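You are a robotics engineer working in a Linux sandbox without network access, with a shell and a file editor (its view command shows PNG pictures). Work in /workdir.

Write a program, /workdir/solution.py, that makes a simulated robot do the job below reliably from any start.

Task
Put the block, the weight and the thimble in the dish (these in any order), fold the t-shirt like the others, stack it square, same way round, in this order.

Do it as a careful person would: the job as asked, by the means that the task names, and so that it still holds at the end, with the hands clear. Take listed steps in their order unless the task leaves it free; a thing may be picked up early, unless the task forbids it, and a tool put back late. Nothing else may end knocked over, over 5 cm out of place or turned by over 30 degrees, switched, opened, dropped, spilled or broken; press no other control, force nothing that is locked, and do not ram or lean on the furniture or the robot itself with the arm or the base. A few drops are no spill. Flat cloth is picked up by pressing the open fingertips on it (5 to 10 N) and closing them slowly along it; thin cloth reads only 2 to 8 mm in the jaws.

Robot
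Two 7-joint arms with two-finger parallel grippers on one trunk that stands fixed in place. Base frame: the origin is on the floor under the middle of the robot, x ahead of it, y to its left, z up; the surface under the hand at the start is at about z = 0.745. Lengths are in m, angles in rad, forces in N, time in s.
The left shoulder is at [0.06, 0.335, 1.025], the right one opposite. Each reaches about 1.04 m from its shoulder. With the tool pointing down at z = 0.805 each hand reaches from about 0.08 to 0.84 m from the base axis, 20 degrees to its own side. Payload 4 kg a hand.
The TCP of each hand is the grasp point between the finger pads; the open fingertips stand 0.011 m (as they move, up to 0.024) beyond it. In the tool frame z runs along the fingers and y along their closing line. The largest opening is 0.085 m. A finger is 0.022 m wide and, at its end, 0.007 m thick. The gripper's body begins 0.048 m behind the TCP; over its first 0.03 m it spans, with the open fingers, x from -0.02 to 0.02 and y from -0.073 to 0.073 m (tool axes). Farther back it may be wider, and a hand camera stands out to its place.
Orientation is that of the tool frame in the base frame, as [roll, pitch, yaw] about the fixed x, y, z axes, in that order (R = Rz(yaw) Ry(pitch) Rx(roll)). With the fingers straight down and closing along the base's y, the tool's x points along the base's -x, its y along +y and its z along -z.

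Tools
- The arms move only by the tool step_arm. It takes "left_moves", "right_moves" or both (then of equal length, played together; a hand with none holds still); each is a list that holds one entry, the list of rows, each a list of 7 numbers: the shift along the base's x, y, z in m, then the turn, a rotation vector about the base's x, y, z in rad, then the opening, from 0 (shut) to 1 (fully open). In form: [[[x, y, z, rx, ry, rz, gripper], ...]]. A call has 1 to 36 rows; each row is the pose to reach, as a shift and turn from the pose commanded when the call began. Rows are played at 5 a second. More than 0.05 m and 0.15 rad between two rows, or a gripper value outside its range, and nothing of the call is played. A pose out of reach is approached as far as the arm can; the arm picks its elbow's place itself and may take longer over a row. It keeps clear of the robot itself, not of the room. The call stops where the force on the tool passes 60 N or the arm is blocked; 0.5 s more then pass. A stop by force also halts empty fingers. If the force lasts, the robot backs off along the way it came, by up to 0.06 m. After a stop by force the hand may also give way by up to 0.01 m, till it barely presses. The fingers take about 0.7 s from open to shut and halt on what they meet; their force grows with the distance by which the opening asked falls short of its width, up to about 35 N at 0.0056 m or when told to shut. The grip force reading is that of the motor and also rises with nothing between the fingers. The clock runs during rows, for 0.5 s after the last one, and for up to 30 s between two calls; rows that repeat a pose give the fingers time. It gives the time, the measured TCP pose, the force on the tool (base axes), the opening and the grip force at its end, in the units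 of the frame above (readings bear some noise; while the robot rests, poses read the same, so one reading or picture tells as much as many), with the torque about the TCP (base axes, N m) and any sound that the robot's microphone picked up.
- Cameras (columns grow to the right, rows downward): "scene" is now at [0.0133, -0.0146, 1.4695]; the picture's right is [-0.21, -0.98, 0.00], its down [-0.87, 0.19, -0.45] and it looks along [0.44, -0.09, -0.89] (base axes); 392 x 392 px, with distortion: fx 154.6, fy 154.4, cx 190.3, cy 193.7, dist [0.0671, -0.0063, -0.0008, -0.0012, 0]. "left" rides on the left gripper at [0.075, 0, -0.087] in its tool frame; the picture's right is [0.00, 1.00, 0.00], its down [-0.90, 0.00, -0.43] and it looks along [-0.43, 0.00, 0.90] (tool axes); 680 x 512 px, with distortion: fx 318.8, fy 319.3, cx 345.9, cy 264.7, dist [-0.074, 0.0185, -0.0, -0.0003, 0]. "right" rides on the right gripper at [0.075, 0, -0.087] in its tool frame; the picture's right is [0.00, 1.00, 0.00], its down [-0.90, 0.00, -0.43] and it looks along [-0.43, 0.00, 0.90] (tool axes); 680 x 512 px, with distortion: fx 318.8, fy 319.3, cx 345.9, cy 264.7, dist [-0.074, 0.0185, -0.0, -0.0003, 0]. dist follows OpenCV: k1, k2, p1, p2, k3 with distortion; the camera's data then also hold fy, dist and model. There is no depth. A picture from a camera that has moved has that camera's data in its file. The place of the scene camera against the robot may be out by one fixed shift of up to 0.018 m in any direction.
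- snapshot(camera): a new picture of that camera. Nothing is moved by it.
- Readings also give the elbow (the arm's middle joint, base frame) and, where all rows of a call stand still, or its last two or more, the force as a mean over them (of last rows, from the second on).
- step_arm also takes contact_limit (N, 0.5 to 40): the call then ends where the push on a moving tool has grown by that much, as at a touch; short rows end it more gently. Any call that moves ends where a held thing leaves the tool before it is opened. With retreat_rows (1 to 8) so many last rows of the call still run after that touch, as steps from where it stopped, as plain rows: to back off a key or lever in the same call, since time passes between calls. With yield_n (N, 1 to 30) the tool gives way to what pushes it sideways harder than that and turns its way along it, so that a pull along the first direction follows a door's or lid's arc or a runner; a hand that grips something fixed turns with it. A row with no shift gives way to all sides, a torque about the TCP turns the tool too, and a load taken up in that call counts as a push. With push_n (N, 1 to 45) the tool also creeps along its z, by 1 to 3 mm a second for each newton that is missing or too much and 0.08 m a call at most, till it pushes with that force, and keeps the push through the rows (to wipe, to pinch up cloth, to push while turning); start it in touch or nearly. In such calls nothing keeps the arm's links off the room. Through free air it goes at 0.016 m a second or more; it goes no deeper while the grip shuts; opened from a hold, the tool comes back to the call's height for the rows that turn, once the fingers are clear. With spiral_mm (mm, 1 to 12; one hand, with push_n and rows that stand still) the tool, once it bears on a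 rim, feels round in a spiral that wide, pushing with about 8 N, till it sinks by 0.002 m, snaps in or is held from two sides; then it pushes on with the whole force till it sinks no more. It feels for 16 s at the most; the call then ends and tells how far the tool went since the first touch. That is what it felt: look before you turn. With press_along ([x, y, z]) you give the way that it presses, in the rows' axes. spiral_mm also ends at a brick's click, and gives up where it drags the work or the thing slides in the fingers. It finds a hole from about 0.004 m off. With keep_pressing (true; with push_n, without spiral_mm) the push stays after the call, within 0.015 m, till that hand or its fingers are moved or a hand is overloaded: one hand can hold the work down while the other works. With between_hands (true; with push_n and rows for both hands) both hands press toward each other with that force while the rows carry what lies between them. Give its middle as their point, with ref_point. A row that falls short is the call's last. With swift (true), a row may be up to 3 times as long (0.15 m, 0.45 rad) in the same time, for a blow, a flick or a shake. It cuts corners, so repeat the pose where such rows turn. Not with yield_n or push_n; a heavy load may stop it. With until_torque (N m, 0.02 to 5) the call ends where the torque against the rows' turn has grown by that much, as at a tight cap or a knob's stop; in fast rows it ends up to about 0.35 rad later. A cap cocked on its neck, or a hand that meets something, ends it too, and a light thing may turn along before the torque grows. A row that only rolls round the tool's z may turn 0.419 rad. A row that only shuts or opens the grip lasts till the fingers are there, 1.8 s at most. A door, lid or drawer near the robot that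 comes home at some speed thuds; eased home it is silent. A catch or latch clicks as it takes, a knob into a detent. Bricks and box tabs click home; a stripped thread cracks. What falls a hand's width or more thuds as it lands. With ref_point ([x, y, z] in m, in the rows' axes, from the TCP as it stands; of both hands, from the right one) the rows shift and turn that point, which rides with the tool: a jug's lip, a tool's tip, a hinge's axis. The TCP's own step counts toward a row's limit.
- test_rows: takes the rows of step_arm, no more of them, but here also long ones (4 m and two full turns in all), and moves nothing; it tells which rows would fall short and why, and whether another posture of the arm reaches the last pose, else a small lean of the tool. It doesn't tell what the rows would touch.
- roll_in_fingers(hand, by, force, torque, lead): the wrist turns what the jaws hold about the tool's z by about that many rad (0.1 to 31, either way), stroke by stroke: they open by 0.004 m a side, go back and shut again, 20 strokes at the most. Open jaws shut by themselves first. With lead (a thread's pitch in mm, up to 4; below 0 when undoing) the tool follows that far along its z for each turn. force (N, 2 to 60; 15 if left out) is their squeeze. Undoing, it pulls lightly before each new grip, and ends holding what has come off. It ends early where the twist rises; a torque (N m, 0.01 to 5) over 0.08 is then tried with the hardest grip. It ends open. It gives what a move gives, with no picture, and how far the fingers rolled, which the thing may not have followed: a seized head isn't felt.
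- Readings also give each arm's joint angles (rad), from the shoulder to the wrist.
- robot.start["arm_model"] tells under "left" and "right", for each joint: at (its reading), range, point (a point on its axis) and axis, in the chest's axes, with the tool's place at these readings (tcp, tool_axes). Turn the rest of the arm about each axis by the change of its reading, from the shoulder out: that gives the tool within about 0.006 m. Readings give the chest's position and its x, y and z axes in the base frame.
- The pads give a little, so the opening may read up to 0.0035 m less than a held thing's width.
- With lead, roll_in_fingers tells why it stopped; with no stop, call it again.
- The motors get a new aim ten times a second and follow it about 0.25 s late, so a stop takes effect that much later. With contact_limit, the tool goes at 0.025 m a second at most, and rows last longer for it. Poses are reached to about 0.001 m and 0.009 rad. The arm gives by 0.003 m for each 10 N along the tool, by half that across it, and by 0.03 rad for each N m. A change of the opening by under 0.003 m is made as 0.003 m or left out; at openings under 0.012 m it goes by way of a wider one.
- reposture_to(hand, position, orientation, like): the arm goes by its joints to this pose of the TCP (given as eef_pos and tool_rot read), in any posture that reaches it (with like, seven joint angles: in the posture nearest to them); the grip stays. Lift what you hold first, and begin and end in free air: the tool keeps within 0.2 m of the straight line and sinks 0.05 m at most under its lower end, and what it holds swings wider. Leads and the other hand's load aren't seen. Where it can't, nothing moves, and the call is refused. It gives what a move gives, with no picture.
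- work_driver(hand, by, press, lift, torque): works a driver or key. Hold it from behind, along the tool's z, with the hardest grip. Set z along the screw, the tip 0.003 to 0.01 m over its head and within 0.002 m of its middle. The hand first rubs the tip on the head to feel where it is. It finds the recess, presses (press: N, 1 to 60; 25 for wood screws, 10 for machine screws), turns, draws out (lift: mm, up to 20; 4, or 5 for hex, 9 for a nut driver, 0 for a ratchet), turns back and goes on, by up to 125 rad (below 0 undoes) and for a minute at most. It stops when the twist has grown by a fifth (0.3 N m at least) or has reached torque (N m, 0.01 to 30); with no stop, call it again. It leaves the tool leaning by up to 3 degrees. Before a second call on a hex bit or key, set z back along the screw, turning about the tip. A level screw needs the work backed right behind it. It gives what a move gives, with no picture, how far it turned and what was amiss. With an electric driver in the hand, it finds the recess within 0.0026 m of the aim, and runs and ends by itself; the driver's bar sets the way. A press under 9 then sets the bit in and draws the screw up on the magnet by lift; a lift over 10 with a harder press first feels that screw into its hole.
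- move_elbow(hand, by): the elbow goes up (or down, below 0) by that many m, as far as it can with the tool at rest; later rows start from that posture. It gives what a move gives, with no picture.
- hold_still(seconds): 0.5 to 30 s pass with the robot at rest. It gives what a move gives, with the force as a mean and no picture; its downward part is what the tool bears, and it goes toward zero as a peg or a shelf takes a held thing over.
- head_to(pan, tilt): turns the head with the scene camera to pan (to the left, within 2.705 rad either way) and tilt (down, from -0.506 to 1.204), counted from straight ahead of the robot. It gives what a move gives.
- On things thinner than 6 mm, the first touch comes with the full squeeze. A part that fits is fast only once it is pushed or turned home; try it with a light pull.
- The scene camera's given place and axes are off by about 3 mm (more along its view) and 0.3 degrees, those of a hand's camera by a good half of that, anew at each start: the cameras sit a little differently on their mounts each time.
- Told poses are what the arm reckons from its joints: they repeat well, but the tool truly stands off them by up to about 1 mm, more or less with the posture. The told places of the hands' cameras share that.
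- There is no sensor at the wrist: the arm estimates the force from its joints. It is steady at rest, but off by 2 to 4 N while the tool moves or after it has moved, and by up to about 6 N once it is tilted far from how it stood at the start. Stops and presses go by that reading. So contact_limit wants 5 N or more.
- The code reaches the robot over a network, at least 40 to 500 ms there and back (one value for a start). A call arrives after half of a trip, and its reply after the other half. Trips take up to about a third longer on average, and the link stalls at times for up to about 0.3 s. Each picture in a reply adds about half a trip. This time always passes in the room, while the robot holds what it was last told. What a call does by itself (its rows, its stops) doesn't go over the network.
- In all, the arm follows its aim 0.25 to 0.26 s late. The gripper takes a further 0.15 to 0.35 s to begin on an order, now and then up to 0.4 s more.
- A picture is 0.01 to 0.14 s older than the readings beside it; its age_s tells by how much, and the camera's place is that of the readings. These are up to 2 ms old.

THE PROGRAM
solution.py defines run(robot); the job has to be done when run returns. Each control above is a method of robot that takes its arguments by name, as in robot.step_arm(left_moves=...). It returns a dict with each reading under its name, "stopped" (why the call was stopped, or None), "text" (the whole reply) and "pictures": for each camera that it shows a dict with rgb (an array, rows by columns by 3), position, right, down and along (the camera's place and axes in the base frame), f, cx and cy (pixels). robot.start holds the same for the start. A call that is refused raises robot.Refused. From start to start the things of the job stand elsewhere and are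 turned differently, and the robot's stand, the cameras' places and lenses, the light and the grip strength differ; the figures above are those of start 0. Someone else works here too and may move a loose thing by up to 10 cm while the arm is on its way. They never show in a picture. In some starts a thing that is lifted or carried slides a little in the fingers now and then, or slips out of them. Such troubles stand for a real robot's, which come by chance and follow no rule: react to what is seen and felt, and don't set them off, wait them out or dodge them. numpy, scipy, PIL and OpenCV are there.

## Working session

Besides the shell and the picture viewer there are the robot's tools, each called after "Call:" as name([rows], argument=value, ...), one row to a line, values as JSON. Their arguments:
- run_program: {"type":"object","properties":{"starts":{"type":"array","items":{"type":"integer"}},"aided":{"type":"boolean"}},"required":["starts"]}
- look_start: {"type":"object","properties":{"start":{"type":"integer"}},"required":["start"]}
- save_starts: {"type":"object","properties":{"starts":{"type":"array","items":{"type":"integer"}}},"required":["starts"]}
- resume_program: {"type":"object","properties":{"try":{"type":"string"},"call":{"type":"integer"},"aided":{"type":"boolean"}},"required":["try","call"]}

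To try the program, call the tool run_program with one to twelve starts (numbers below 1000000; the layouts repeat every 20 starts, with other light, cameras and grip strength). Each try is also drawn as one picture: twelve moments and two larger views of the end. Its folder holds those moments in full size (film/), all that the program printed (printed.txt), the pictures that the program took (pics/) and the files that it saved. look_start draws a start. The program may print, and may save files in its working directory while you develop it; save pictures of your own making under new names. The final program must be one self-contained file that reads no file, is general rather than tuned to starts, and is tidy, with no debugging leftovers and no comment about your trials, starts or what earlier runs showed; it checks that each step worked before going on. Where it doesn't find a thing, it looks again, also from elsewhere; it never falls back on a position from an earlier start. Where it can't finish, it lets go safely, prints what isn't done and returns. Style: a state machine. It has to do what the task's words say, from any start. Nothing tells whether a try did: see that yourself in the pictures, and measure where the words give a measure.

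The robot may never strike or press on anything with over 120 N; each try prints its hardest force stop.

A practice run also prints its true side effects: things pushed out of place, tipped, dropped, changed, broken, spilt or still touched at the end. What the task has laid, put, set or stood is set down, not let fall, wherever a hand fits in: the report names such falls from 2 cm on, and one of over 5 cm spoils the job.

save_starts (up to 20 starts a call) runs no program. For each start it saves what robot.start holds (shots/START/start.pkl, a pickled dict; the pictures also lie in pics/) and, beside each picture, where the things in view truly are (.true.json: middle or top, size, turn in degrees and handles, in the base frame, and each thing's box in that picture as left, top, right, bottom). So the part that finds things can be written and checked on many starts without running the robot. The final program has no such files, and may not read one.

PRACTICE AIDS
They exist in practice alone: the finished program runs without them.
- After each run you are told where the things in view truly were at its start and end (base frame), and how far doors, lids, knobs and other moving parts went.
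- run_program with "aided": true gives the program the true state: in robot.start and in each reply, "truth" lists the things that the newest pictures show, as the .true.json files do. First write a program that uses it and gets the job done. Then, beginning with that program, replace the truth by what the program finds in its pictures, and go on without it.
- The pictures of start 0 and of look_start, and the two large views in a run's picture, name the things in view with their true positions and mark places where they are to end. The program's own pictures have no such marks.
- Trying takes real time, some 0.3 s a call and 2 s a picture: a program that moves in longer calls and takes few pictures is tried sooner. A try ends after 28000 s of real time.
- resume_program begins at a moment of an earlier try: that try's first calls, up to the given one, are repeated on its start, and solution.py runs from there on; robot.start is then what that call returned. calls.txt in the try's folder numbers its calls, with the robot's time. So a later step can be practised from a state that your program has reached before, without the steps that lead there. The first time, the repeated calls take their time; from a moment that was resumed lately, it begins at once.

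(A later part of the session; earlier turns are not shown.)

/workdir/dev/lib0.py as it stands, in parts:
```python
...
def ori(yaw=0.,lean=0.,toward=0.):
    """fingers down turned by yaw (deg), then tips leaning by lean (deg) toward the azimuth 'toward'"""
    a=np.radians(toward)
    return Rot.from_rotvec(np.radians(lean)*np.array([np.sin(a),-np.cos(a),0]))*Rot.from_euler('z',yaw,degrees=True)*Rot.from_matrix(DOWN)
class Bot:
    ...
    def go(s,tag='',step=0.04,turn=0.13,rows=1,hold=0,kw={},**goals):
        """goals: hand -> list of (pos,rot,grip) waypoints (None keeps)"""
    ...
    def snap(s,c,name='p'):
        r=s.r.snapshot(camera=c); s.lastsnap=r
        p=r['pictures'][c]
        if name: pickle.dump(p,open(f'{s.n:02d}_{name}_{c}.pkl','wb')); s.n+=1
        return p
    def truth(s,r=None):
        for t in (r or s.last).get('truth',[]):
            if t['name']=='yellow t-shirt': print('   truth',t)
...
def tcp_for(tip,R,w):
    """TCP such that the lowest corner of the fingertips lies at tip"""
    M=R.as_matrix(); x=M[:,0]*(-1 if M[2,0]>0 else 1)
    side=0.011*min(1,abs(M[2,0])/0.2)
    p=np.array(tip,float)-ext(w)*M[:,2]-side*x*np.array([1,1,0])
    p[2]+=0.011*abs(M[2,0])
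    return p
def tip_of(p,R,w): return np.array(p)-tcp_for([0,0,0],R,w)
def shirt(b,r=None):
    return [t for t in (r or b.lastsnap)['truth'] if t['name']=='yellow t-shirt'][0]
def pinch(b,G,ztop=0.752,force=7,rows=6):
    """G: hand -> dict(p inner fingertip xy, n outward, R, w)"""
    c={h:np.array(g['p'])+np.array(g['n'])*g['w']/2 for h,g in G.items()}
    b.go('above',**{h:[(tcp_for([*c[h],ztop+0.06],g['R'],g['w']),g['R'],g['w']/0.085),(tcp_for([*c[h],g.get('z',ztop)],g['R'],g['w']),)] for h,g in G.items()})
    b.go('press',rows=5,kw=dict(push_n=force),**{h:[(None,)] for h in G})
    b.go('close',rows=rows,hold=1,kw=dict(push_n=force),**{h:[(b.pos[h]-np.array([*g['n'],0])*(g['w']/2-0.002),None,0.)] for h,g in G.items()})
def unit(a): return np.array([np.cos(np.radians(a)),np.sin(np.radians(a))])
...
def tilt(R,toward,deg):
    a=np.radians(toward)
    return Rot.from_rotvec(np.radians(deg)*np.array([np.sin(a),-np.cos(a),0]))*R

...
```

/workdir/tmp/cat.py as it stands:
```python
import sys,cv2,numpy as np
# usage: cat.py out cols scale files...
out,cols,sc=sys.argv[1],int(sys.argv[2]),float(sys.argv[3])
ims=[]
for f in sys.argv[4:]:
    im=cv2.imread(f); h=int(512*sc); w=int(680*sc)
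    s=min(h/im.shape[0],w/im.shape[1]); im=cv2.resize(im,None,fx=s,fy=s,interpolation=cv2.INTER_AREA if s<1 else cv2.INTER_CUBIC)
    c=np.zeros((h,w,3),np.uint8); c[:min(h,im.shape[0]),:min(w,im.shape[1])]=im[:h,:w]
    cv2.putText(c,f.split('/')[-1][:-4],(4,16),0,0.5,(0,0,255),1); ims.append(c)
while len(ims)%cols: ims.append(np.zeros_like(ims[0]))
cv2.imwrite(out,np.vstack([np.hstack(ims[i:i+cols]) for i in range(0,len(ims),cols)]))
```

View /workdir/tmp/a.png

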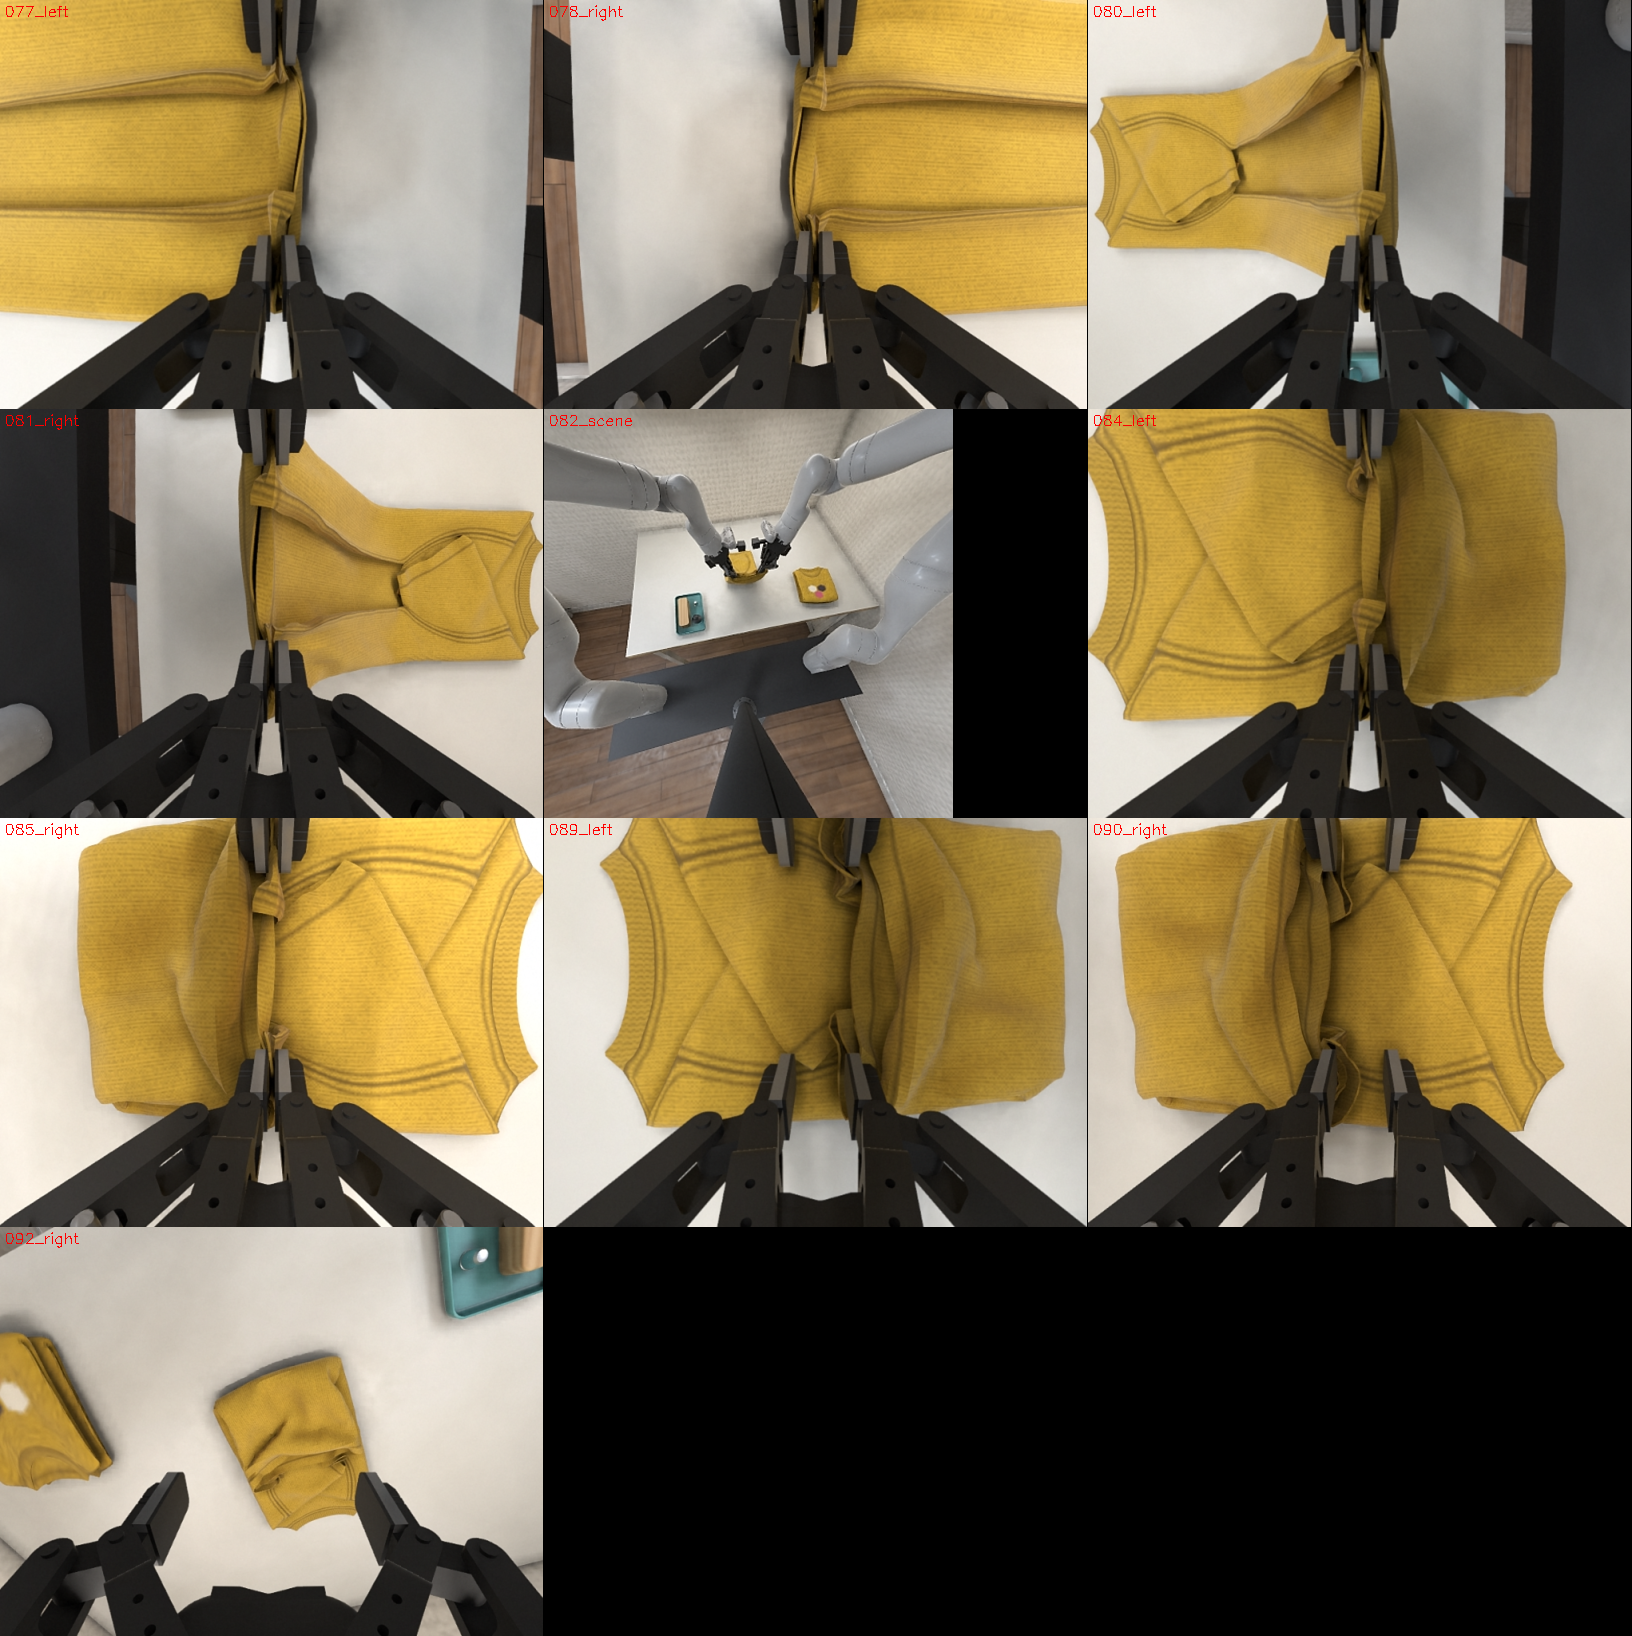

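```bash
cd /workdir; cat > dev/e9.py <<'E'
def run(robot):
    b=Bot(robot); x0=0.353; y0=-0.117
    b.go('apart',left=[([0.38,y0+0.2,0.92],ori(90,22,-90),0.45)],right=[([0.38,y0-0.13,0.92],ori(-90,22,90),0.45)])
    w=0.034; G={}
    for h,sg in (('left',1),('right',-1)):
        p=np.array([x0+w-0.005,y0+sg*0.064])
        G[h]=dict(p=p,n=np.array([-1,0]),R=tilt(ori(90*sg,22,-90*sg),0,4),w=w,z=0.749,R1=tilt(ori(90*sg,22,-90*sg),180,12))
    pinch(b,G)
    sp=0.029; r=0.212-sp
    def at(h,x,z,u):
        g=G[h]; R=Rot.from_rotvec(u*(g['R1']*g['R'].inv()).as_rotvec())*g['R']
        return (tcp_for([x,g['p'][1],0.749+z],R,0),R,0.)
    b.go('lift',step=0.02,**{h:[at(h,0.385,0.05,0.),at(h,0.355,r,0.)] for h in G},hold=2)
    b.snap('right'); b.truth(b.lastsnap)
    nk=shirt(b)['neck'][0]; xf=nk-0.432+0.212
    b.go('lay',step=0.02,**{h:[at(h,xf,r+0.004,0.4),at(h,xf+0.6*r,0.55*r,0.8),at(h,xf+r-0.008,0.018,1)] for h in G},hold=2)
    b.snap('left'); b.snap('right'); b.truth(b.lastsnap)
    b.go('open',**{h:[(None,None,0.2)] for h in G},hold=2)
    b.go('sweep',step=0.012,**{h:[(b.pos[h]+[0.055,0,-0.004],None,0.3)] for h in G})
    b.snap('left'); b.snap('right')
    up=np.array([0.01,0,0.06])
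    b.go('up',left=[(b.pos['left']+up,),([0.45,0.25,1.0],ori(60),1)],right=[(b.pos['right']+up,),([0.5,-0.117,1.0],ori(-20),1)],hold=2)
    b.snap('right','top'); b.truth(b.lastsnap)
E
sed -i "s/        print(f\"\[{tag}\] t=.*/        if r['stopped'] or s.verbose: print(f\"[{tag}] t={r['time_s']:.1f} real={time.time()-s.t0:.0f} stop={(r['stopped'] or '')[:90]}\")/" dev/lib0.py
sed -i "s/            print(f\"    {h\[0\]} p=/            if s.verbose or e>0.006 or tag in ('close','lift'): print(f\" {tag} {h[0]} p=/" dev/lib0.py
sed -n 17,24p dev/lib0.py
cat dev/lib0.py dev/e9.py > solution.py
```

```text
        s.pos[h]=np.array(s.last[h+'_eef_pos']); s.rot[h]=Rot.from_euler('xyz',s.last[h+'_tool_rot'])
    def log(s,tag,hands=('left','right')):
        r=s.last
        if r['stopped'] or s.verbose: print(f"[{tag}] t={r['time_s']:.1f} real={time.time()-s.t0:.0f} stop={(r['stopped'] or '')[:90]}")
        for h in hands:
            e=np.linalg.norm(np.array(r[h+'_eef_pos'])-s.pos[h])
            if s.verbose or e>0.006 or tag in ('close','lift'): print(f" {tag} {h[0]} p={r[h+'_eef_pos']} e={e*1000:.0f} F={r[h+'_contact_force']} w={r[h+'_grip_width']} g={r[h+'_grasp_force']}"+(f" el={r[h+'_elbow']} q={r[h+'_joint angles']}" if s.verbose else ''))
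    def play(s,paths,tag='',**kw):
```

Call:
resume_program(try="010_start0", call=54, aided=true)

```text
start 0: the program ran to its end; ended at 117 s after 15 calls; force stops 0; side effects: none; picture: runs/012_start0/film.png
truly, at the start (base frame, m): block middle [0.377, -0.117, 0.766], turned -87.0 degrees; dish top [0.397, 0.173, 0.749], turned -90.0 degrees; weight middle [0.507, -0.207, 0.765], turned 90.0 degrees; thimble middle [0.487, -0.025, 0.761], turned 93.0 degrees; yellow t-shirt middle [0.518, -0.117, 0.747], its own corners (two of the hem, then the upper outer ends) [[0.287, -0.283, 0.747], [0.287, 0.05, 0.747], [0.633, 0.136, 0.748], [0.633, -0.369, 0.748]], the middle of its top edge [0.721, -0.117, 0.747], 100% lying open; dish middle [0.397, 0.173, 0.755], turned -90.0 degrees; folded yellow t-shirt middle [0.424, -0.479, 0.776], turned -98.0 degrees; folded yellow t-shirt middle [0.434, -0.482, 0.755], turned -100.0 degrees
truly, at the end (base frame, m): block middle [0.398, 0.199, 0.766], turned -180.0 degrees; dish top [0.397, 0.176, 0.749], turned -90.0 degrees; weight middle [0.357, 0.145, 0.767], turned 90.0 degrees; yellow t-shirt middle [0.555, -0.121, 0.756], its own corners (two of the hem, then the upper outer ends) [[0.656, -0.155, 0.75], [0.657, -0.084, 0.752], [0.581, -0.172, 0.756], [0.587, -0.067, 0.755]], the middle of its top edge [0.673, -0.125, 0.747], 29% lying open; dish middle [0.397, 0.176, 0.755], turned -90.0 degrees; folded yellow t-shirt middle [0.434, -0.482, 0.755], turned -100.0 degrees; folded yellow t-shirt middle [0.424, -0.479, 0.776], turned -98.0 degrees
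 close l p=[0.378, -0.0577, 0.774] e=0 F=[-1.9, -0.9, 8.3] w=0.0044 g=8.0
 close r p=[0.3769, -0.1789, 0.7741] e=0 F=[-1.0, -1.9, 7.5] w=0.0041 g=6.8
 lift l p=[0.354, -0.0529, 0.9542] e=4 F=[0.4, -0.3, 0.8] w=0.0044 g=7.3
 lift r p=[0.3536, -0.1789, 0.9558] e=2 F=[-1.0, 1.1, 0.0] w=0.0041 g=7.0
   truth {'name': 'yellow t-shirt', 'centre': [0.489, -0.12, 0.795], 'corners': [[0.344, -0.038, 0.919], [0.339, -0.194, 0.939], [0.661, -0.215, 0.75], [0.665, -0.033, 0.751]], 'top_z': 0.952, 'own_corners': [[0.346, -0.149, 0.946], [0.347, -0.081, 0.943], [0.578, -0.172, 0.758], [0.579, -0.07, 0.766]], 'lies_open': 0.41, 'neck': [0.671, -0.124, 0.747]}
   truth {'name': 'yellow t-shirt', 'centre': [0.554, -0.121, 0.757], 'corners': [[0.458, -0.027, 0.76], [0.46, -0.214, 0.754], [0.662, -0.216, 0.75], [0.667, -0.033, 0.75]], 'top_z': 0.786, 'own_corners': [[0.638, -0.151, 0.777], [0.624, -0.08, 0.781], [0.582, -0.172, 0.755], [0.588, -0.067, 0.754]], 'lies_open': 0.29, 'neck': [0.673, -0.125, 0.747]}
 up l p=[0.6847, -0.0517, 0.7849] e=439 F=[1.2, 0.1, -0.7] w=0.0252 g=0.1
 up r p=[0.6919, -0.1794, 0.816] e=273 F=[0.3, -2.9, -0.9] w=0.0241 g=0.0
   truth {'name': 'yellow t-shirt', 'centre': [0.555, -0.121, 0.756], 'corners': [[0.457, -0.027, 0.76], [0.46, -0.214, 0.753], [0.662, -0.216, 0.75], [0.667, -0.033, 0.749]], 'top_z': 0.782, 'own_corners': [[0.656, -0.155, 0.75], [0.657, -0.084, 0.752], [0.581, -0.172, 0.756], [0.587, -0.067, 0.755]], 'lies_open': 0.29, 'neck': [0.673, -0.125, 0.747]}
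```

```bash
cd /workdir; python3 tmp/cat.py tmp/a.png 3 0.8 $(ls runs/012_start0/pics/*.png | tail -6)
```

```text
(no output)
```

View /workdir/tmp/a.png

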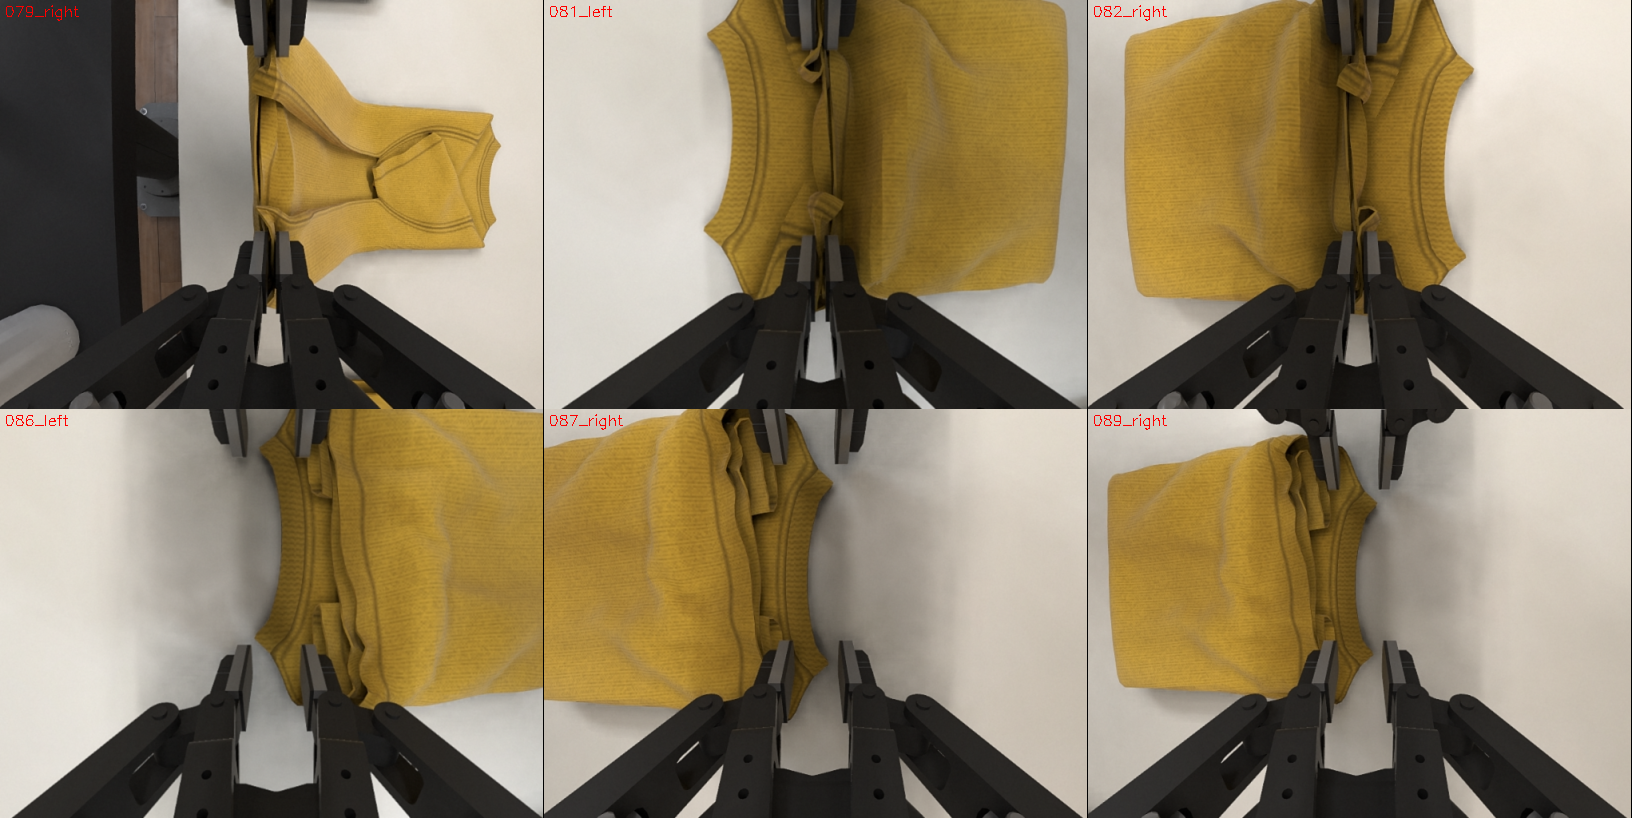

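```bash
cd /workdir; tail -2 runs/012_start0/calls.txt; cat > dev/e10.py <<'E'
def run(robot):
    b=Bot(robot)
    b.go('off',left=[([0.64,-0.02,0.86],ori(90,25,-70)),([0.5,0.2,0.98],ori(60),1)],right=[([0.66,-0.2,0.88],),([0.5,-0.121,0.98],ori(-90),0.7)],hold=2)
    b.snap('right','top')
    b.go('park',left=[([0.6,0.12,0.95],ori(60,45,-120),1)],hold=1)
    n=np.array([-1.,0]); E=np.array([0.458,-0.121]); w=0.05
    R=tilt(ori(-90),0,10)
    pinch(b,{'right':dict(p=E-n*(w-0.008),n=n,R=R,w=w,z=0.752)})
    b.snap('right')
    p=tip_of(b.pos['right'],R,0)
    b.go('lift',step=0.02,right=[(tcp_for([*(p[:2]-n*0.05),0.86],R,0),),(tcp_for([*(p[:2]-n*0.12),1.0],ori(-90),0),ori(-90))],hold=2)
    b.snap('left'); b.snap('right'); b.snap('scene'); b.truth(b.lastsnap)
    u=unit(-8); c=np.array([0.424,-0.479])
    R1=ori(-278)
    b.verbose=True
    b.go('turn',step=0.03,right=[(tcp_for([0.6,-0.25,1.0],R1,0),ori(-185)),(tcp_for([*(c+u*0.2),1.0],R1,0),R1)],left=[([0.55,0.0,0.95],),([0.5,-0.15,0.92],ori(30,45,-90))],hold=2)
    b.verbose=False
    b.snap('left'); b.snap('right'); b.snap('scene')
    b.go('lay',step=0.02,right=[(tcp_for([*(c+u*0.16),0.94],R1,0),),(tcp_for([*(c+u*0.03),0.86],R1,0),)])
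    b.snap('left'); b.snap('right')
    b.go('lay',step=0.02,right=[(tcp_for([*(c-u*0.07),0.81],R1,0),),(tcp_for([*(c-u*0.085),0.795],R1,0),)],hold=1)
    b.snap('left'); b.snap('right')
    b.go('open',right=[(None,None,0.3)],hold=2)
    b.go('sweep',step=0.012,right=[(b.pos['right']+[*(-u*0.045),0.006],None,0.4)])
    b.go('up',right=[(b.pos['right']+[0,0,0.07],),([0.42,-0.42,1.02],ori(-270),1)],left=[([0.5,0.1,1.0],)],hold=2)
    b.snap('right','top'); b.truth(b.lastsnap)
E
cat dev/lib0.py dev/e10.py > solution.py
```

```text
68 117.0 s step_arm
69 117.2 s snapshot
```

Call:
resume_program(try="012_start0", call=69, aided=true)

```text
start 0: the program ran to its end; ended at 155 s after 25 calls; force stops 0; side effects: none; picture: runs/013_start0/film.png
truly, at the start (base frame, m): block middle [0.377, -0.117, 0.766], turned -87.0 degrees; dish top [0.397, 0.173, 0.749], turned -90.0 degrees; weight middle [0.507, -0.207, 0.765], turned 90.0 degrees; thimble middle [0.487, -0.025, 0.761], turned 93.0 degrees; yellow t-shirt middle [0.518, -0.117, 0.747], its own corners (two of the hem, then the upper outer ends) [[0.287, -0.283, 0.747], [0.287, 0.05, 0.747], [0.633, 0.136, 0.748], [0.633, -0.369, 0.748]], the middle of its top edge [0.721, -0.117, 0.747], 100% lying open; dish middle [0.397, 0.173, 0.755], turned -90.0 degrees; folded yellow t-shirt middle [0.424, -0.479, 0.776], turned -98.0 degrees; folded yellow t-shirt middle [0.434, -0.482, 0.755], turned -100.0 degrees
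truly, at the end (base frame, m): block middle [0.398, 0.199, 0.766], turned -180.0 degrees; dish top [0.397, 0.176, 0.749], turned -90.0 degrees; weight middle [0.357, 0.145, 0.767], turned 90.0 degrees; yellow t-shirt middle [0.411, -0.479, 0.799], its own corners (two of the hem, then the upper outer ends) [[0.508, -0.425, 0.792], [0.51, -0.598, 0.777], [0.452, -0.445, 0.818], [0.44, -0.53, 0.792]], the middle of its top edge [0.512, -0.501, 0.805], 29% lying open; folded yellow t-shirt middle [0.424, -0.479, 0.776], turned -98.0 degrees; folded yellow t-shirt middle [0.434, -0.482, 0.755], turned -100.0 degrees; dish middle [0.397, 0.176, 0.755], turned -90.0 degrees
 close r p=[0.4953, -0.1206, 0.7746] e=0 F=[-1.4, -0.8, 7.8] w=0.0067 g=12.4
 lift r p=[0.6189, -0.1214, 1.0201] e=4 F=[-0.1, 0.7, -3.6] w=0.0048 g=34.8
   truth {'name': 'yellow t-shirt', 'centre': [0.62, -0.13, 0.925], 'corners': [[0.555, -0.066, 0.989], [0.582, -0.197, 1.007], [0.668, -0.205, 0.85], [0.651, -0.062, 0.844]], 'top_z': 1.024, 'own_corners': [[0.627, -0.18, 0.832], [0.648, -0.11, 0.823], [0.608, -0.167, 0.898], [0.623, -0.089, 0.889]], 'lies_open': 0.09, 'neck': [0.638, -0.144, 0.811]}
[turn] t=140.0 real=160 stop=
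 turn r p=[0.6212, -0.5074, 1.0199] e=4 F=[-0.2, -1.8, 1.0] w=0.0044 g=35.2 el=[0.3269, -0.3969, 1.3429] q=[-0.227, 0.709, 0.197, 0.915, -0.131, 1.527, -1.33]
 turn l p=[0.5003, -0.1497, 0.9199] e=0 F=[1.2, 0.1, 1.2] w=0.0851 g=0.1 el=[0.26, 0.1249, 1.3331] q=[0.82, 0.742, 0.476, 1.587, -1.375, 0.998, 3.007]
 open r p=[0.3448, -0.4692, 0.8217] e=6 F=[-0.4, 0.3, -1.1] w=0.0255 g=0.1
   truth {'name': 'yellow t-shirt', 'centre': [0.411, -0.479, 0.799], 'corners': [[0.322, -0.563, 0.816], [0.514, -0.596, 0.788], [0.5, -0.388, 0.785], [0.323, -0.383, 0.814]], 'top_z': 0.83, 'own_corners': [[0.508, -0.425, 0.792], [0.51, -0.598, 0.777], [0.452, -0.445, 0.818], [0.44, -0.53, 0.792]], 'lies_open': 0.29, 'neck': [0.512, -0.501, 0.805]}
```

```bash
cd /workdir; python3 tmp/cat.py tmp/a.png 4 0.7 $(ls runs/013_start0/pics/*.png | tail -13)
```

```text
(no output)
```

View /workdir/tmp/a.png

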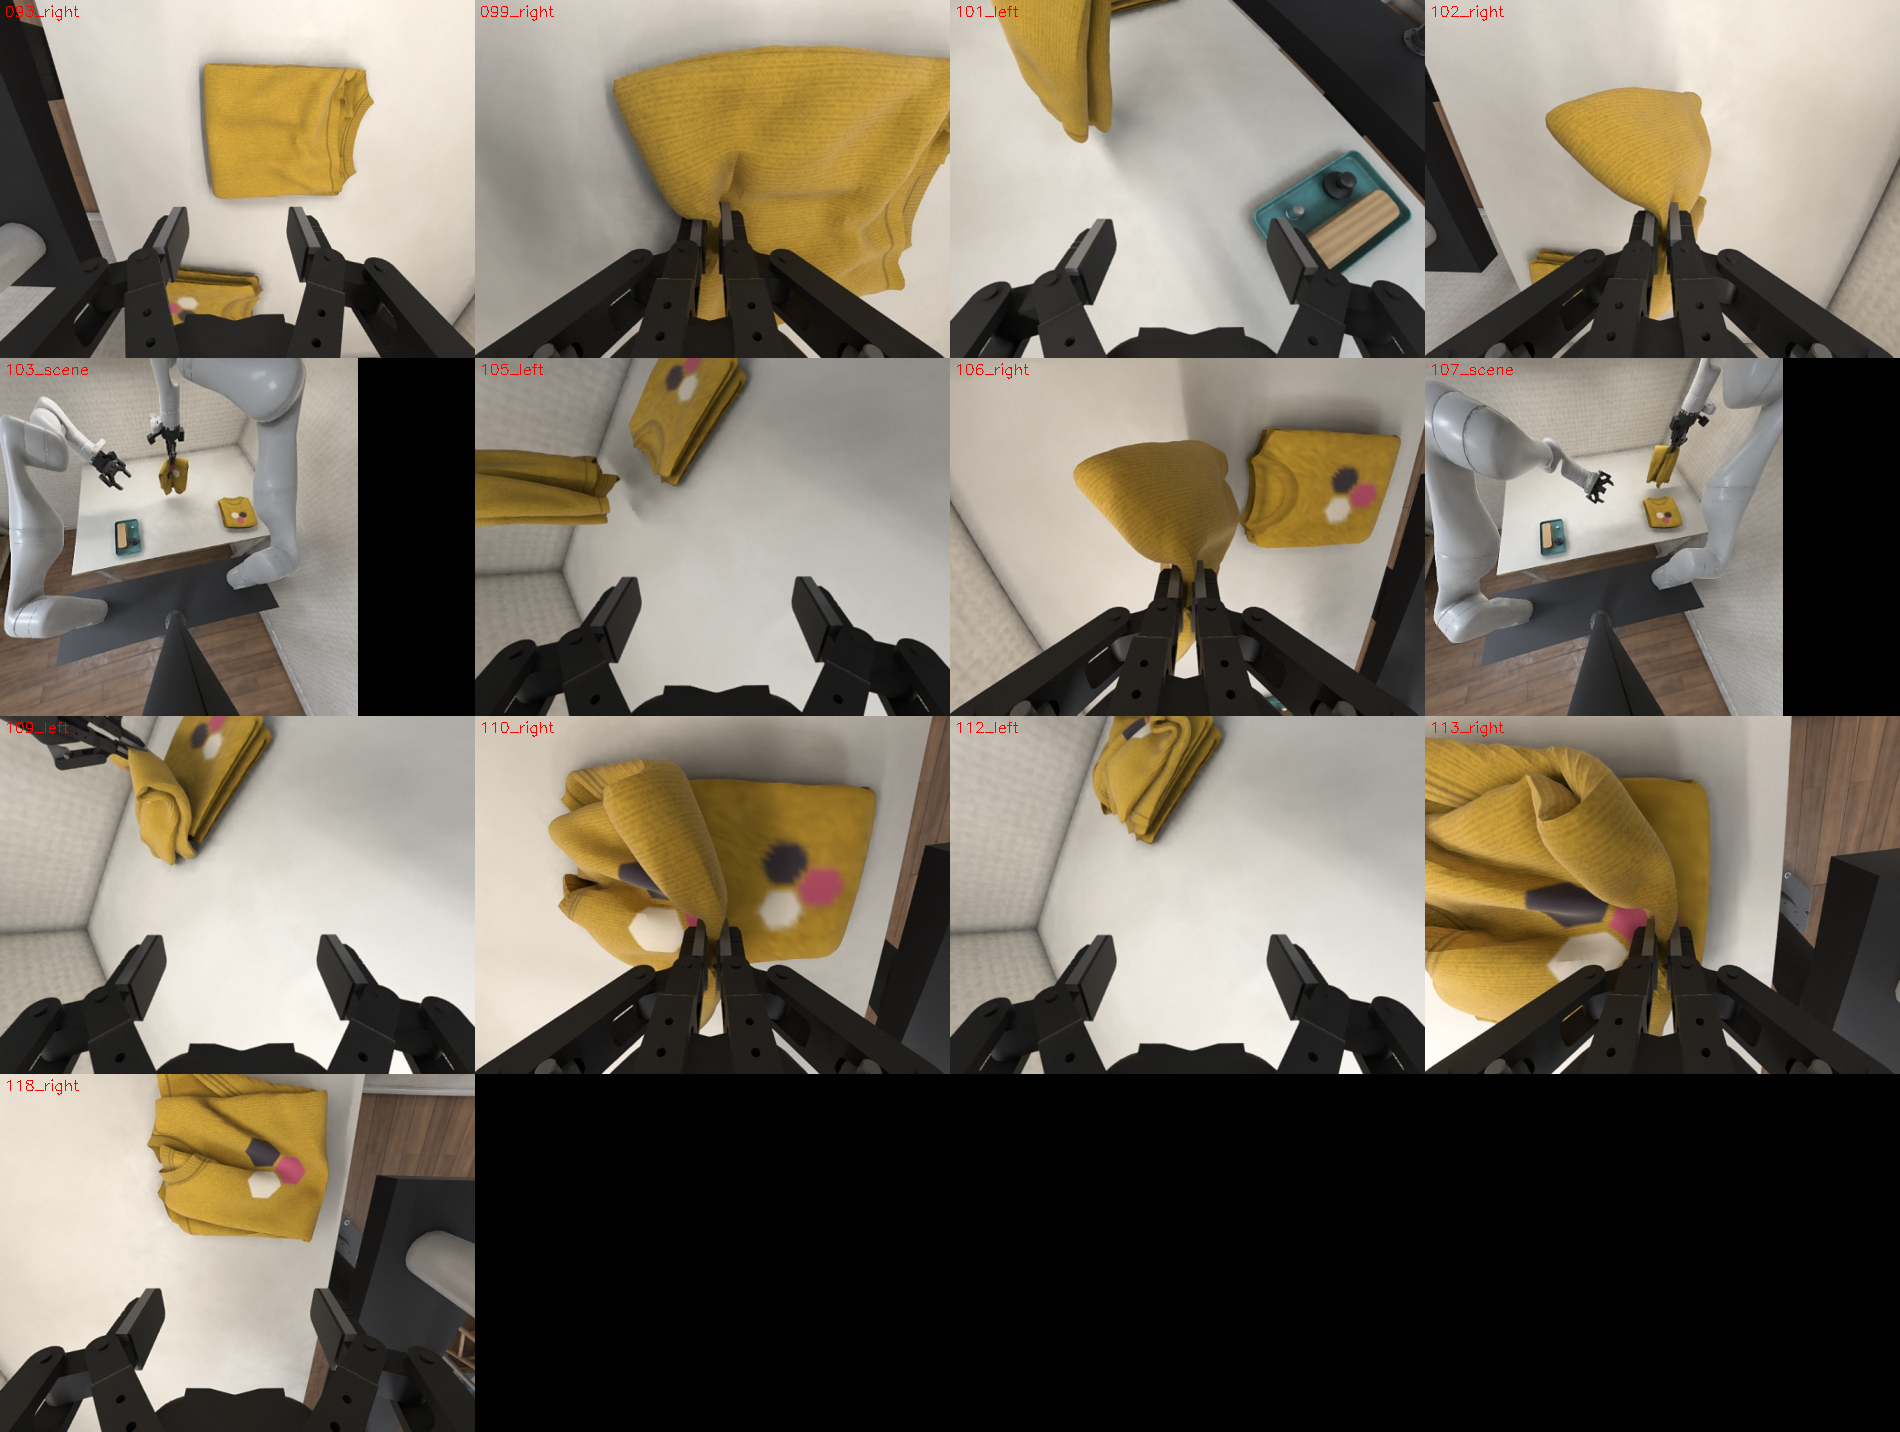

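```bash
cd /workdir; cat > tmp/lay.py <<'E'
import json,glob,numpy as np
def layout(i):
    T=[]
    for c in ('scene','left','right'):
        T+=json.load(open(f'/workdir/shots/{i}/pics/000_{c}.true.json'))['things']
    sh=[t for t in T if t['name']=='yellow t-shirt'][0]
    p=max([t for t in T if t['name'].startswith('folded')],key=lambda t:t['centre'][2])
    return sh,p,T
if __name__=='__main__':
  L=np.array([0.06,0.335]);Rr=np.array([0.06,-0.335])
  for i in range(20):
    sh,p,T=layout(i)
    x0=sh['own_corners'][0][0]; y0=sh['neck'][1]
    a=np.radians(p['yaw']+90); u=np.array([np.cos(a),np.sin(a)]); v=np.array([-u[1],u[0]]); c=np.array(p['centre'][:2])
    fl=c+0.115*u+0.08*v; nl=c-0.095*u+0.08*v; nr=c-0.095*u-0.07*v; nm=c-0.1*u
    print(i,f"x0={x0:.3f} y0={y0:.3f} pile={c} ax={np.degrees(a):.0f} L far-left {np.linalg.norm(fl-L):.3f} near-left {np.linalg.norm(nl-L):.3f}  R near-right {np.linalg.norm(nr-Rr):.3f} near-mid {np.linalg.norm(nm-Rr):.3f} wall gap {c[1]-(y0-0.633):.3f}")
E
python3 tmp/lay.py
```

```text
0 x0=0.287 y0=-0.117 pile=[ 0.424 -0.479] ax=-8 L far-left 0.896 near-left 0.774  R near-right 0.328 near-mid 0.295 wall gap 0.271
1 x0=0.237 y0=-0.217 pile=[ 0.392 -0.597] ax=10 L far-left 0.938 near-left 0.898  R near-right 0.428 near-mid 0.364 wall gap 0.253
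2 x0=0.237 y0=-0.067 pile=[ 0.361 -0.462] ax=-3 L far-left 0.836 near-left 0.743  R near-right 0.279 near-mid 0.235 wall gap 0.238
3 x0=0.237 y0=-0.117 pile=[ 0.428 -0.522] ax=26 L far-left 0.854 near-left 0.863  R near-right 0.428 near-mid 0.361 wall gap 0.228
4 x0=0.387 y0=-0.067 pile=[ 0.504 -0.412] ax=9 L far-left 0.848 near-left 0.762  R near-right 0.395 near-mid 0.357 wall gap 0.288
5 x0=0.337 y0=-0.067 pile=[ 0.489 -0.449] ax=25 L far-left 0.830 near-left 0.813  R near-right 0.431 near-mid 0.373 wall gap 0.251
6 x0=0.237 y0=-0.067 pile=[ 0.34 -0.43] ax=-1 L far-left 0.793 near-left 0.708  R near-right 0.246 near-mid 0.203 wall gap 0.270
7 x0=0.287 y0=-0.167 pile=[ 0.502 -0.568] ax=-12 L far-left 1.023 near-left 0.884  R near-right 0.437 near-mid 0.404 wall gap 0.232
8 x0=0.337 y0=-0.217 pile=[ 0.458 -0.605] ax=6 L far-left 0.987 near-left 0.919  R near-right 0.468 near-mid 0.410 wall gap 0.245
9 x0=0.287 y0=-0.067 pile=[ 0.47  -0.442] ax=-2 L far-left 0.877 near-left 0.763  R near-right 0.358 near-mid 0.327 wall gap 0.258
10 x0=0.387 y0=-0.167 pile=[ 0.595 -0.56 ] ax=-18 L far-left 1.085 near-left 0.919  R near-right 0.498 near-mid 0.481 wall gap 0.240
11 x0=0.287 y0=-0.067 pile=[ 0.466 -0.462] ax=-2 L far-left 0.891 near-left 0.780  R near-right 0.364 near-mid 0.330 wall gap 0.238
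12 x0=0.387 y0=-0.067 pile=[ 0.537 -0.447] ax=10 L far-left 0.894 near-left 0.809  R near-right 0.442 near-mid 0.400 wall gap 0.253
13 x0=0.287 y0=-0.067 pile=[ 0.402 -0.447] ax=1 L far-left 0.835 near-left 0.745  R near-right 0.309 near-mid 0.267 wall gap 0.253
14 x0=0.387 y0=-0.167 pile=[ 0.581 -0.546] ax=-4 L far-left 1.033 near-left 0.904  R near-right 0.503 near-mid 0.468 wall gap 0.254
15 x0=0.287 y0=-0.117 pile=[ 0.421 -0.509] ax=7 L far-left 0.883 near-left 0.818  R near-right 0.375 near-mid 0.321 wall gap 0.241
16 x0=0.387 y0=-0.117 pile=[ 0.586 -0.51 ] ax=-2 L far-left 1.003 near-left 0.877  R near-right 0.492 near-mid 0.459 wall gap 0.240
17 x0=0.237 y0=-0.067 pile=[ 0.349 -0.456] ax=-2 L far-left 0.823 near-left 0.735  R near-right 0.268 near-mid 0.223 wall gap 0.244
18 x0=0.387 y0=-0.067 pile=[ 0.504 -0.464] ax=9 L far-left 0.889 near-left 0.809  R near-right 0.419 near-mid 0.374 wall gap 0.236
19 x0=0.287 y0=-0.017 pile=[ 0.533 -0.417] ax=18 L far-left 0.849 near-left 0.791  R near-right 0.442 near-mid 0.394 wall gap 0.233
```

```bash
cd /workdir; cat > dev/e11.py <<'E'
def run(robot):
    b=Bot(robot); x0=0.458; y0=-0.121
    b.go('off',left=[([0.64,-0.02,0.86],ori(90,25,-70)),([0.5,y0+0.1,0.88],ori(90,22,-90),0.45)],right=[([0.66,-0.2,0.88],),([0.5,y0-0.1,0.88],ori(-90,22,90),0.45)])
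    w=0.036; G={}
    for h,sg in (('left',1),('right',-1)):
        p=np.array([x0+w-0.008,y0+sg*0.064])
        G[h]=dict(p=p,n=np.array([-1,0]),R=tilt(ori(90*sg,22,-90*sg),0,10),w=w,z=0.749,R1=tilt(ori(90*sg,22,-90*sg),180,5))
    pinch(b,G)
    b.snap('right')
    def at(h,x,z,u):
        g=G[h]; R=Rot.from_rotvec(u*(g['R1']*g['R'].inv()).as_rotvec())*g['R']
        return (tcp_for([x,g['p'][1],0.749+z],R,0),R,0.)
    b.go('lift',step=0.02,**{h:[at(h,0.46,0.06,0.),at(h,0.36,0.2,0.3),at(h,0.36,0.24,0.5)] for h in G},hold=2)
    b.snap('right'); b.snap('scene'); b.truth(b.lastsnap)
    b.go('lay',step=0.02,**{h:[at(h,0.40,0.2,0.8),at(h,0.50,0.12,1),at(h,0.62,0.03,1),at(h,0.63,0.008,1)] for h in G},hold=2)
    b.snap('right'); b.truth(b.lastsnap)
    b.go('open',**{h:[(None,None,0.25)] for h in G},hold=2)
    b.go('sweep',step=0.012,**{h:[(b.pos[h]+[0.02,0,0.02],None,0.35)] for h in G})
    b.snap('right')
    up=np.array([0.0,0,0.04])
    b.go('up',left=[(b.pos['left']+up,tilt(b.rot['left'],0,10)),([0.45,0.25,1.0],ori(60),1)],right=[(b.pos['right']+up,),([0.5,-0.117,1.0],ori(-90),1)],hold=2)
    b.snap('right','top'); b.truth(b.lastsnap)
E
cat dev/lib0.py dev/e11.py > solution.py
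```

```text
(no output)
```

Call:
resume_program(try="012_start0", call=69, aided=true)

```text
start 0: the program ran to its end; ended at 145 s after 15 calls; force stops 0; side effects: none; picture: runs/014_start0/film.png
truly, at the start (base frame, m): block middle [0.377, -0.117, 0.766], turned -87.0 degrees; dish top [0.397, 0.173, 0.749], turned -90.0 degrees; weight middle [0.507, -0.207, 0.765], turned 90.0 degrees; thimble middle [0.487, -0.025, 0.761], turned 93.0 degrees; yellow t-shirt middle [0.518, -0.117, 0.747], its own corners (two of the hem, then the upper outer ends) [[0.287, -0.283, 0.747], [0.287, 0.05, 0.747], [0.633, 0.136, 0.748], [0.633, -0.369, 0.748]], the middle of its top edge [0.721, -0.117, 0.747], 100% lying open; dish middle [0.397, 0.173, 0.755], turned -90.0 degrees; folded yellow t-shirt middle [0.424, -0.479, 0.776], turned -98.0 degrees; folded yellow t-shirt middle [0.434, -0.482, 0.755], turned -100.0 degrees
truly, at the end (base frame, m): block middle [0.398, 0.199, 0.766], turned -180.0 degrees; dish top [0.397, 0.176, 0.749], turned -90.0 degrees; weight middle [0.357, 0.145, 0.767], turned 90.0 degrees; yellow t-shirt middle [0.555, -0.124, 0.758], its own corners (two of the hem, then the upper outer ends) [[0.472, -0.202, 0.747], [0.485, -0.091, 0.748], [0.495, -0.164, 0.763], [0.516, -0.081, 0.757]], the middle of its top edge [0.431, -0.127, 0.747], 30% lying open; dish middle [0.397, 0.176, 0.755], turned -90.0 degrees; folded yellow t-shirt middle [0.424, -0.479, 0.776], turned -98.0 degrees; folded yellow t-shirt middle [0.434, -0.482, 0.755], turned -100.0 degrees
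 close l p=[0.4803, -0.0589, 0.7784] e=0 F=[-0.8, 0.1, 9.8] w=0.0063 g=23.9
 close r p=[0.4786, -0.1825, 0.7773] e=0 F=[-3.4, 0.0, 7.0] w=0.0078 g=16.5
 lift l p=[0.3587, -0.0582, 1.0107] e=4 F=[0.9, -2.1, 1.2] w=0.0059 g=22.4
 lift r p=[0.3594, -0.1849, 1.0124] e=3 F=[0.0, 0.3, 0.0] w=0.0078 g=15.9
   truth {'name': 'yellow t-shirt', 'centre': [0.364, -0.124, 0.903], 'corners': [[0.35, -0.028, 0.966], [0.349, -0.215, 0.983], [0.41, -0.213, 0.824], [0.404, -0.048, 0.822]], 'top_z': 1.01, 'own_corners': [[0.381, -0.193, 0.809], [0.383, -0.094, 0.813], [0.353, -0.17, 0.855], [0.37, -0.076, 0.864]], 'lies_open': 0.09, 'neck': [0.349, -0.13, 0.776]}
   truth {'name': 'yellow t-shirt', 'centre': [0.555, -0.124, 0.757], 'corners': [[0.439, -0.025, 0.754], [0.443, -0.217, 0.755], [0.64, -0.208, 0.755], [0.632, -0.03, 0.765]], 'top_z': 0.779, 'own_corners': [[0.473, -0.202, 0.747], [0.486, -0.091, 0.748], [0.497, -0.164, 0.763], [0.517, -0.081, 0.757]], 'lies_open': 0.28, 'neck': [0.431, -0.127, 0.747]}
   truth {'name': 'yellow t-shirt', 'centre': [0.555, -0.124, 0.758], 'corners': [[0.437, -0.026, 0.754], [0.442, -0.217, 0.753], [0.645, -0.213, 0.758], [0.645, -0.033, 0.775]], 'top_z': 0.779, 'own_corners': [[0.472, -0.202, 0.747], [0.485, -0.091, 0.748], [0.495, -0.164, 0.763], [0.516, -0.081, 0.757]], 'lies_open': 0.3, 'neck': [0.431, -0.127, 0.747]}
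```

```bash
cd /workdir; python3 tmp/cat.py tmp/a.png 3 0.8 $(ls runs/014_start0/pics/*.png | tail -6); tail -1 runs/014_start0/calls.txt
```

```text
84 144.8 s snapshot
```

View /workdir/tmp/a.png

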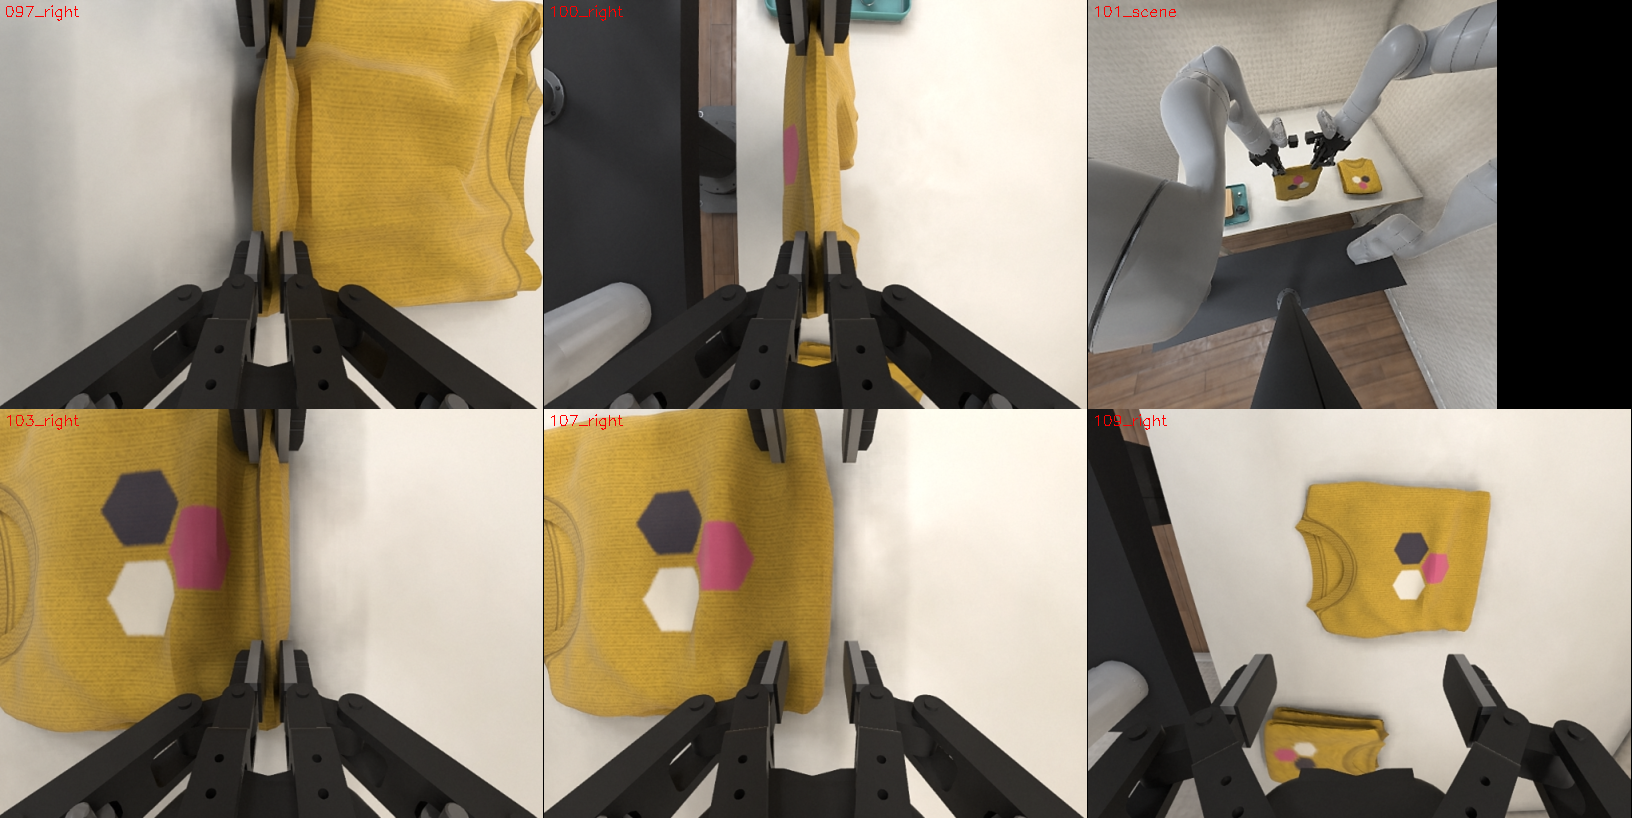

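```bash
cd /workdir; cat > dev/e12.py <<'E'
def run(robot):
    b=Bot(robot); c=np.array([0.535,-0.123])
    R=ori(-90)
    b.go('above',right=[(tcp_for([*c,0.80],R,0.085),R,1),(tcp_for([*c,0.754],R,0.085),)])
    b.verbose=True
    b.go('press',rows=6,right=[(None,)],kw=dict(push_n=7))
    b.snap('right')
    b.go('spin',turn=0.12,right=[(b.pos['right']+[0.03,0,0],ori(-184))],kw=dict(push_n=7))
    b.snap('right'); b.truth(b.lastsnap)
    b.go('spin',turn=0.12,right=[(b.pos['right']+[0.03,-0.03,0],ori(-278))],hold=1,kw=dict(push_n=7))
    b.snap('right'); b.truth(b.lastsnap)
    b.verbose=False
    b.go('up',right=[(b.pos['right']+[0,0,0.05],),([0.55,-0.2,1.0],ori(-270),1)],hold=2)
    b.snap('right','top'); b.truth(b.lastsnap)
E
cat dev/lib0.py dev/e12.py > solution.py
```

```text
(no output)
```

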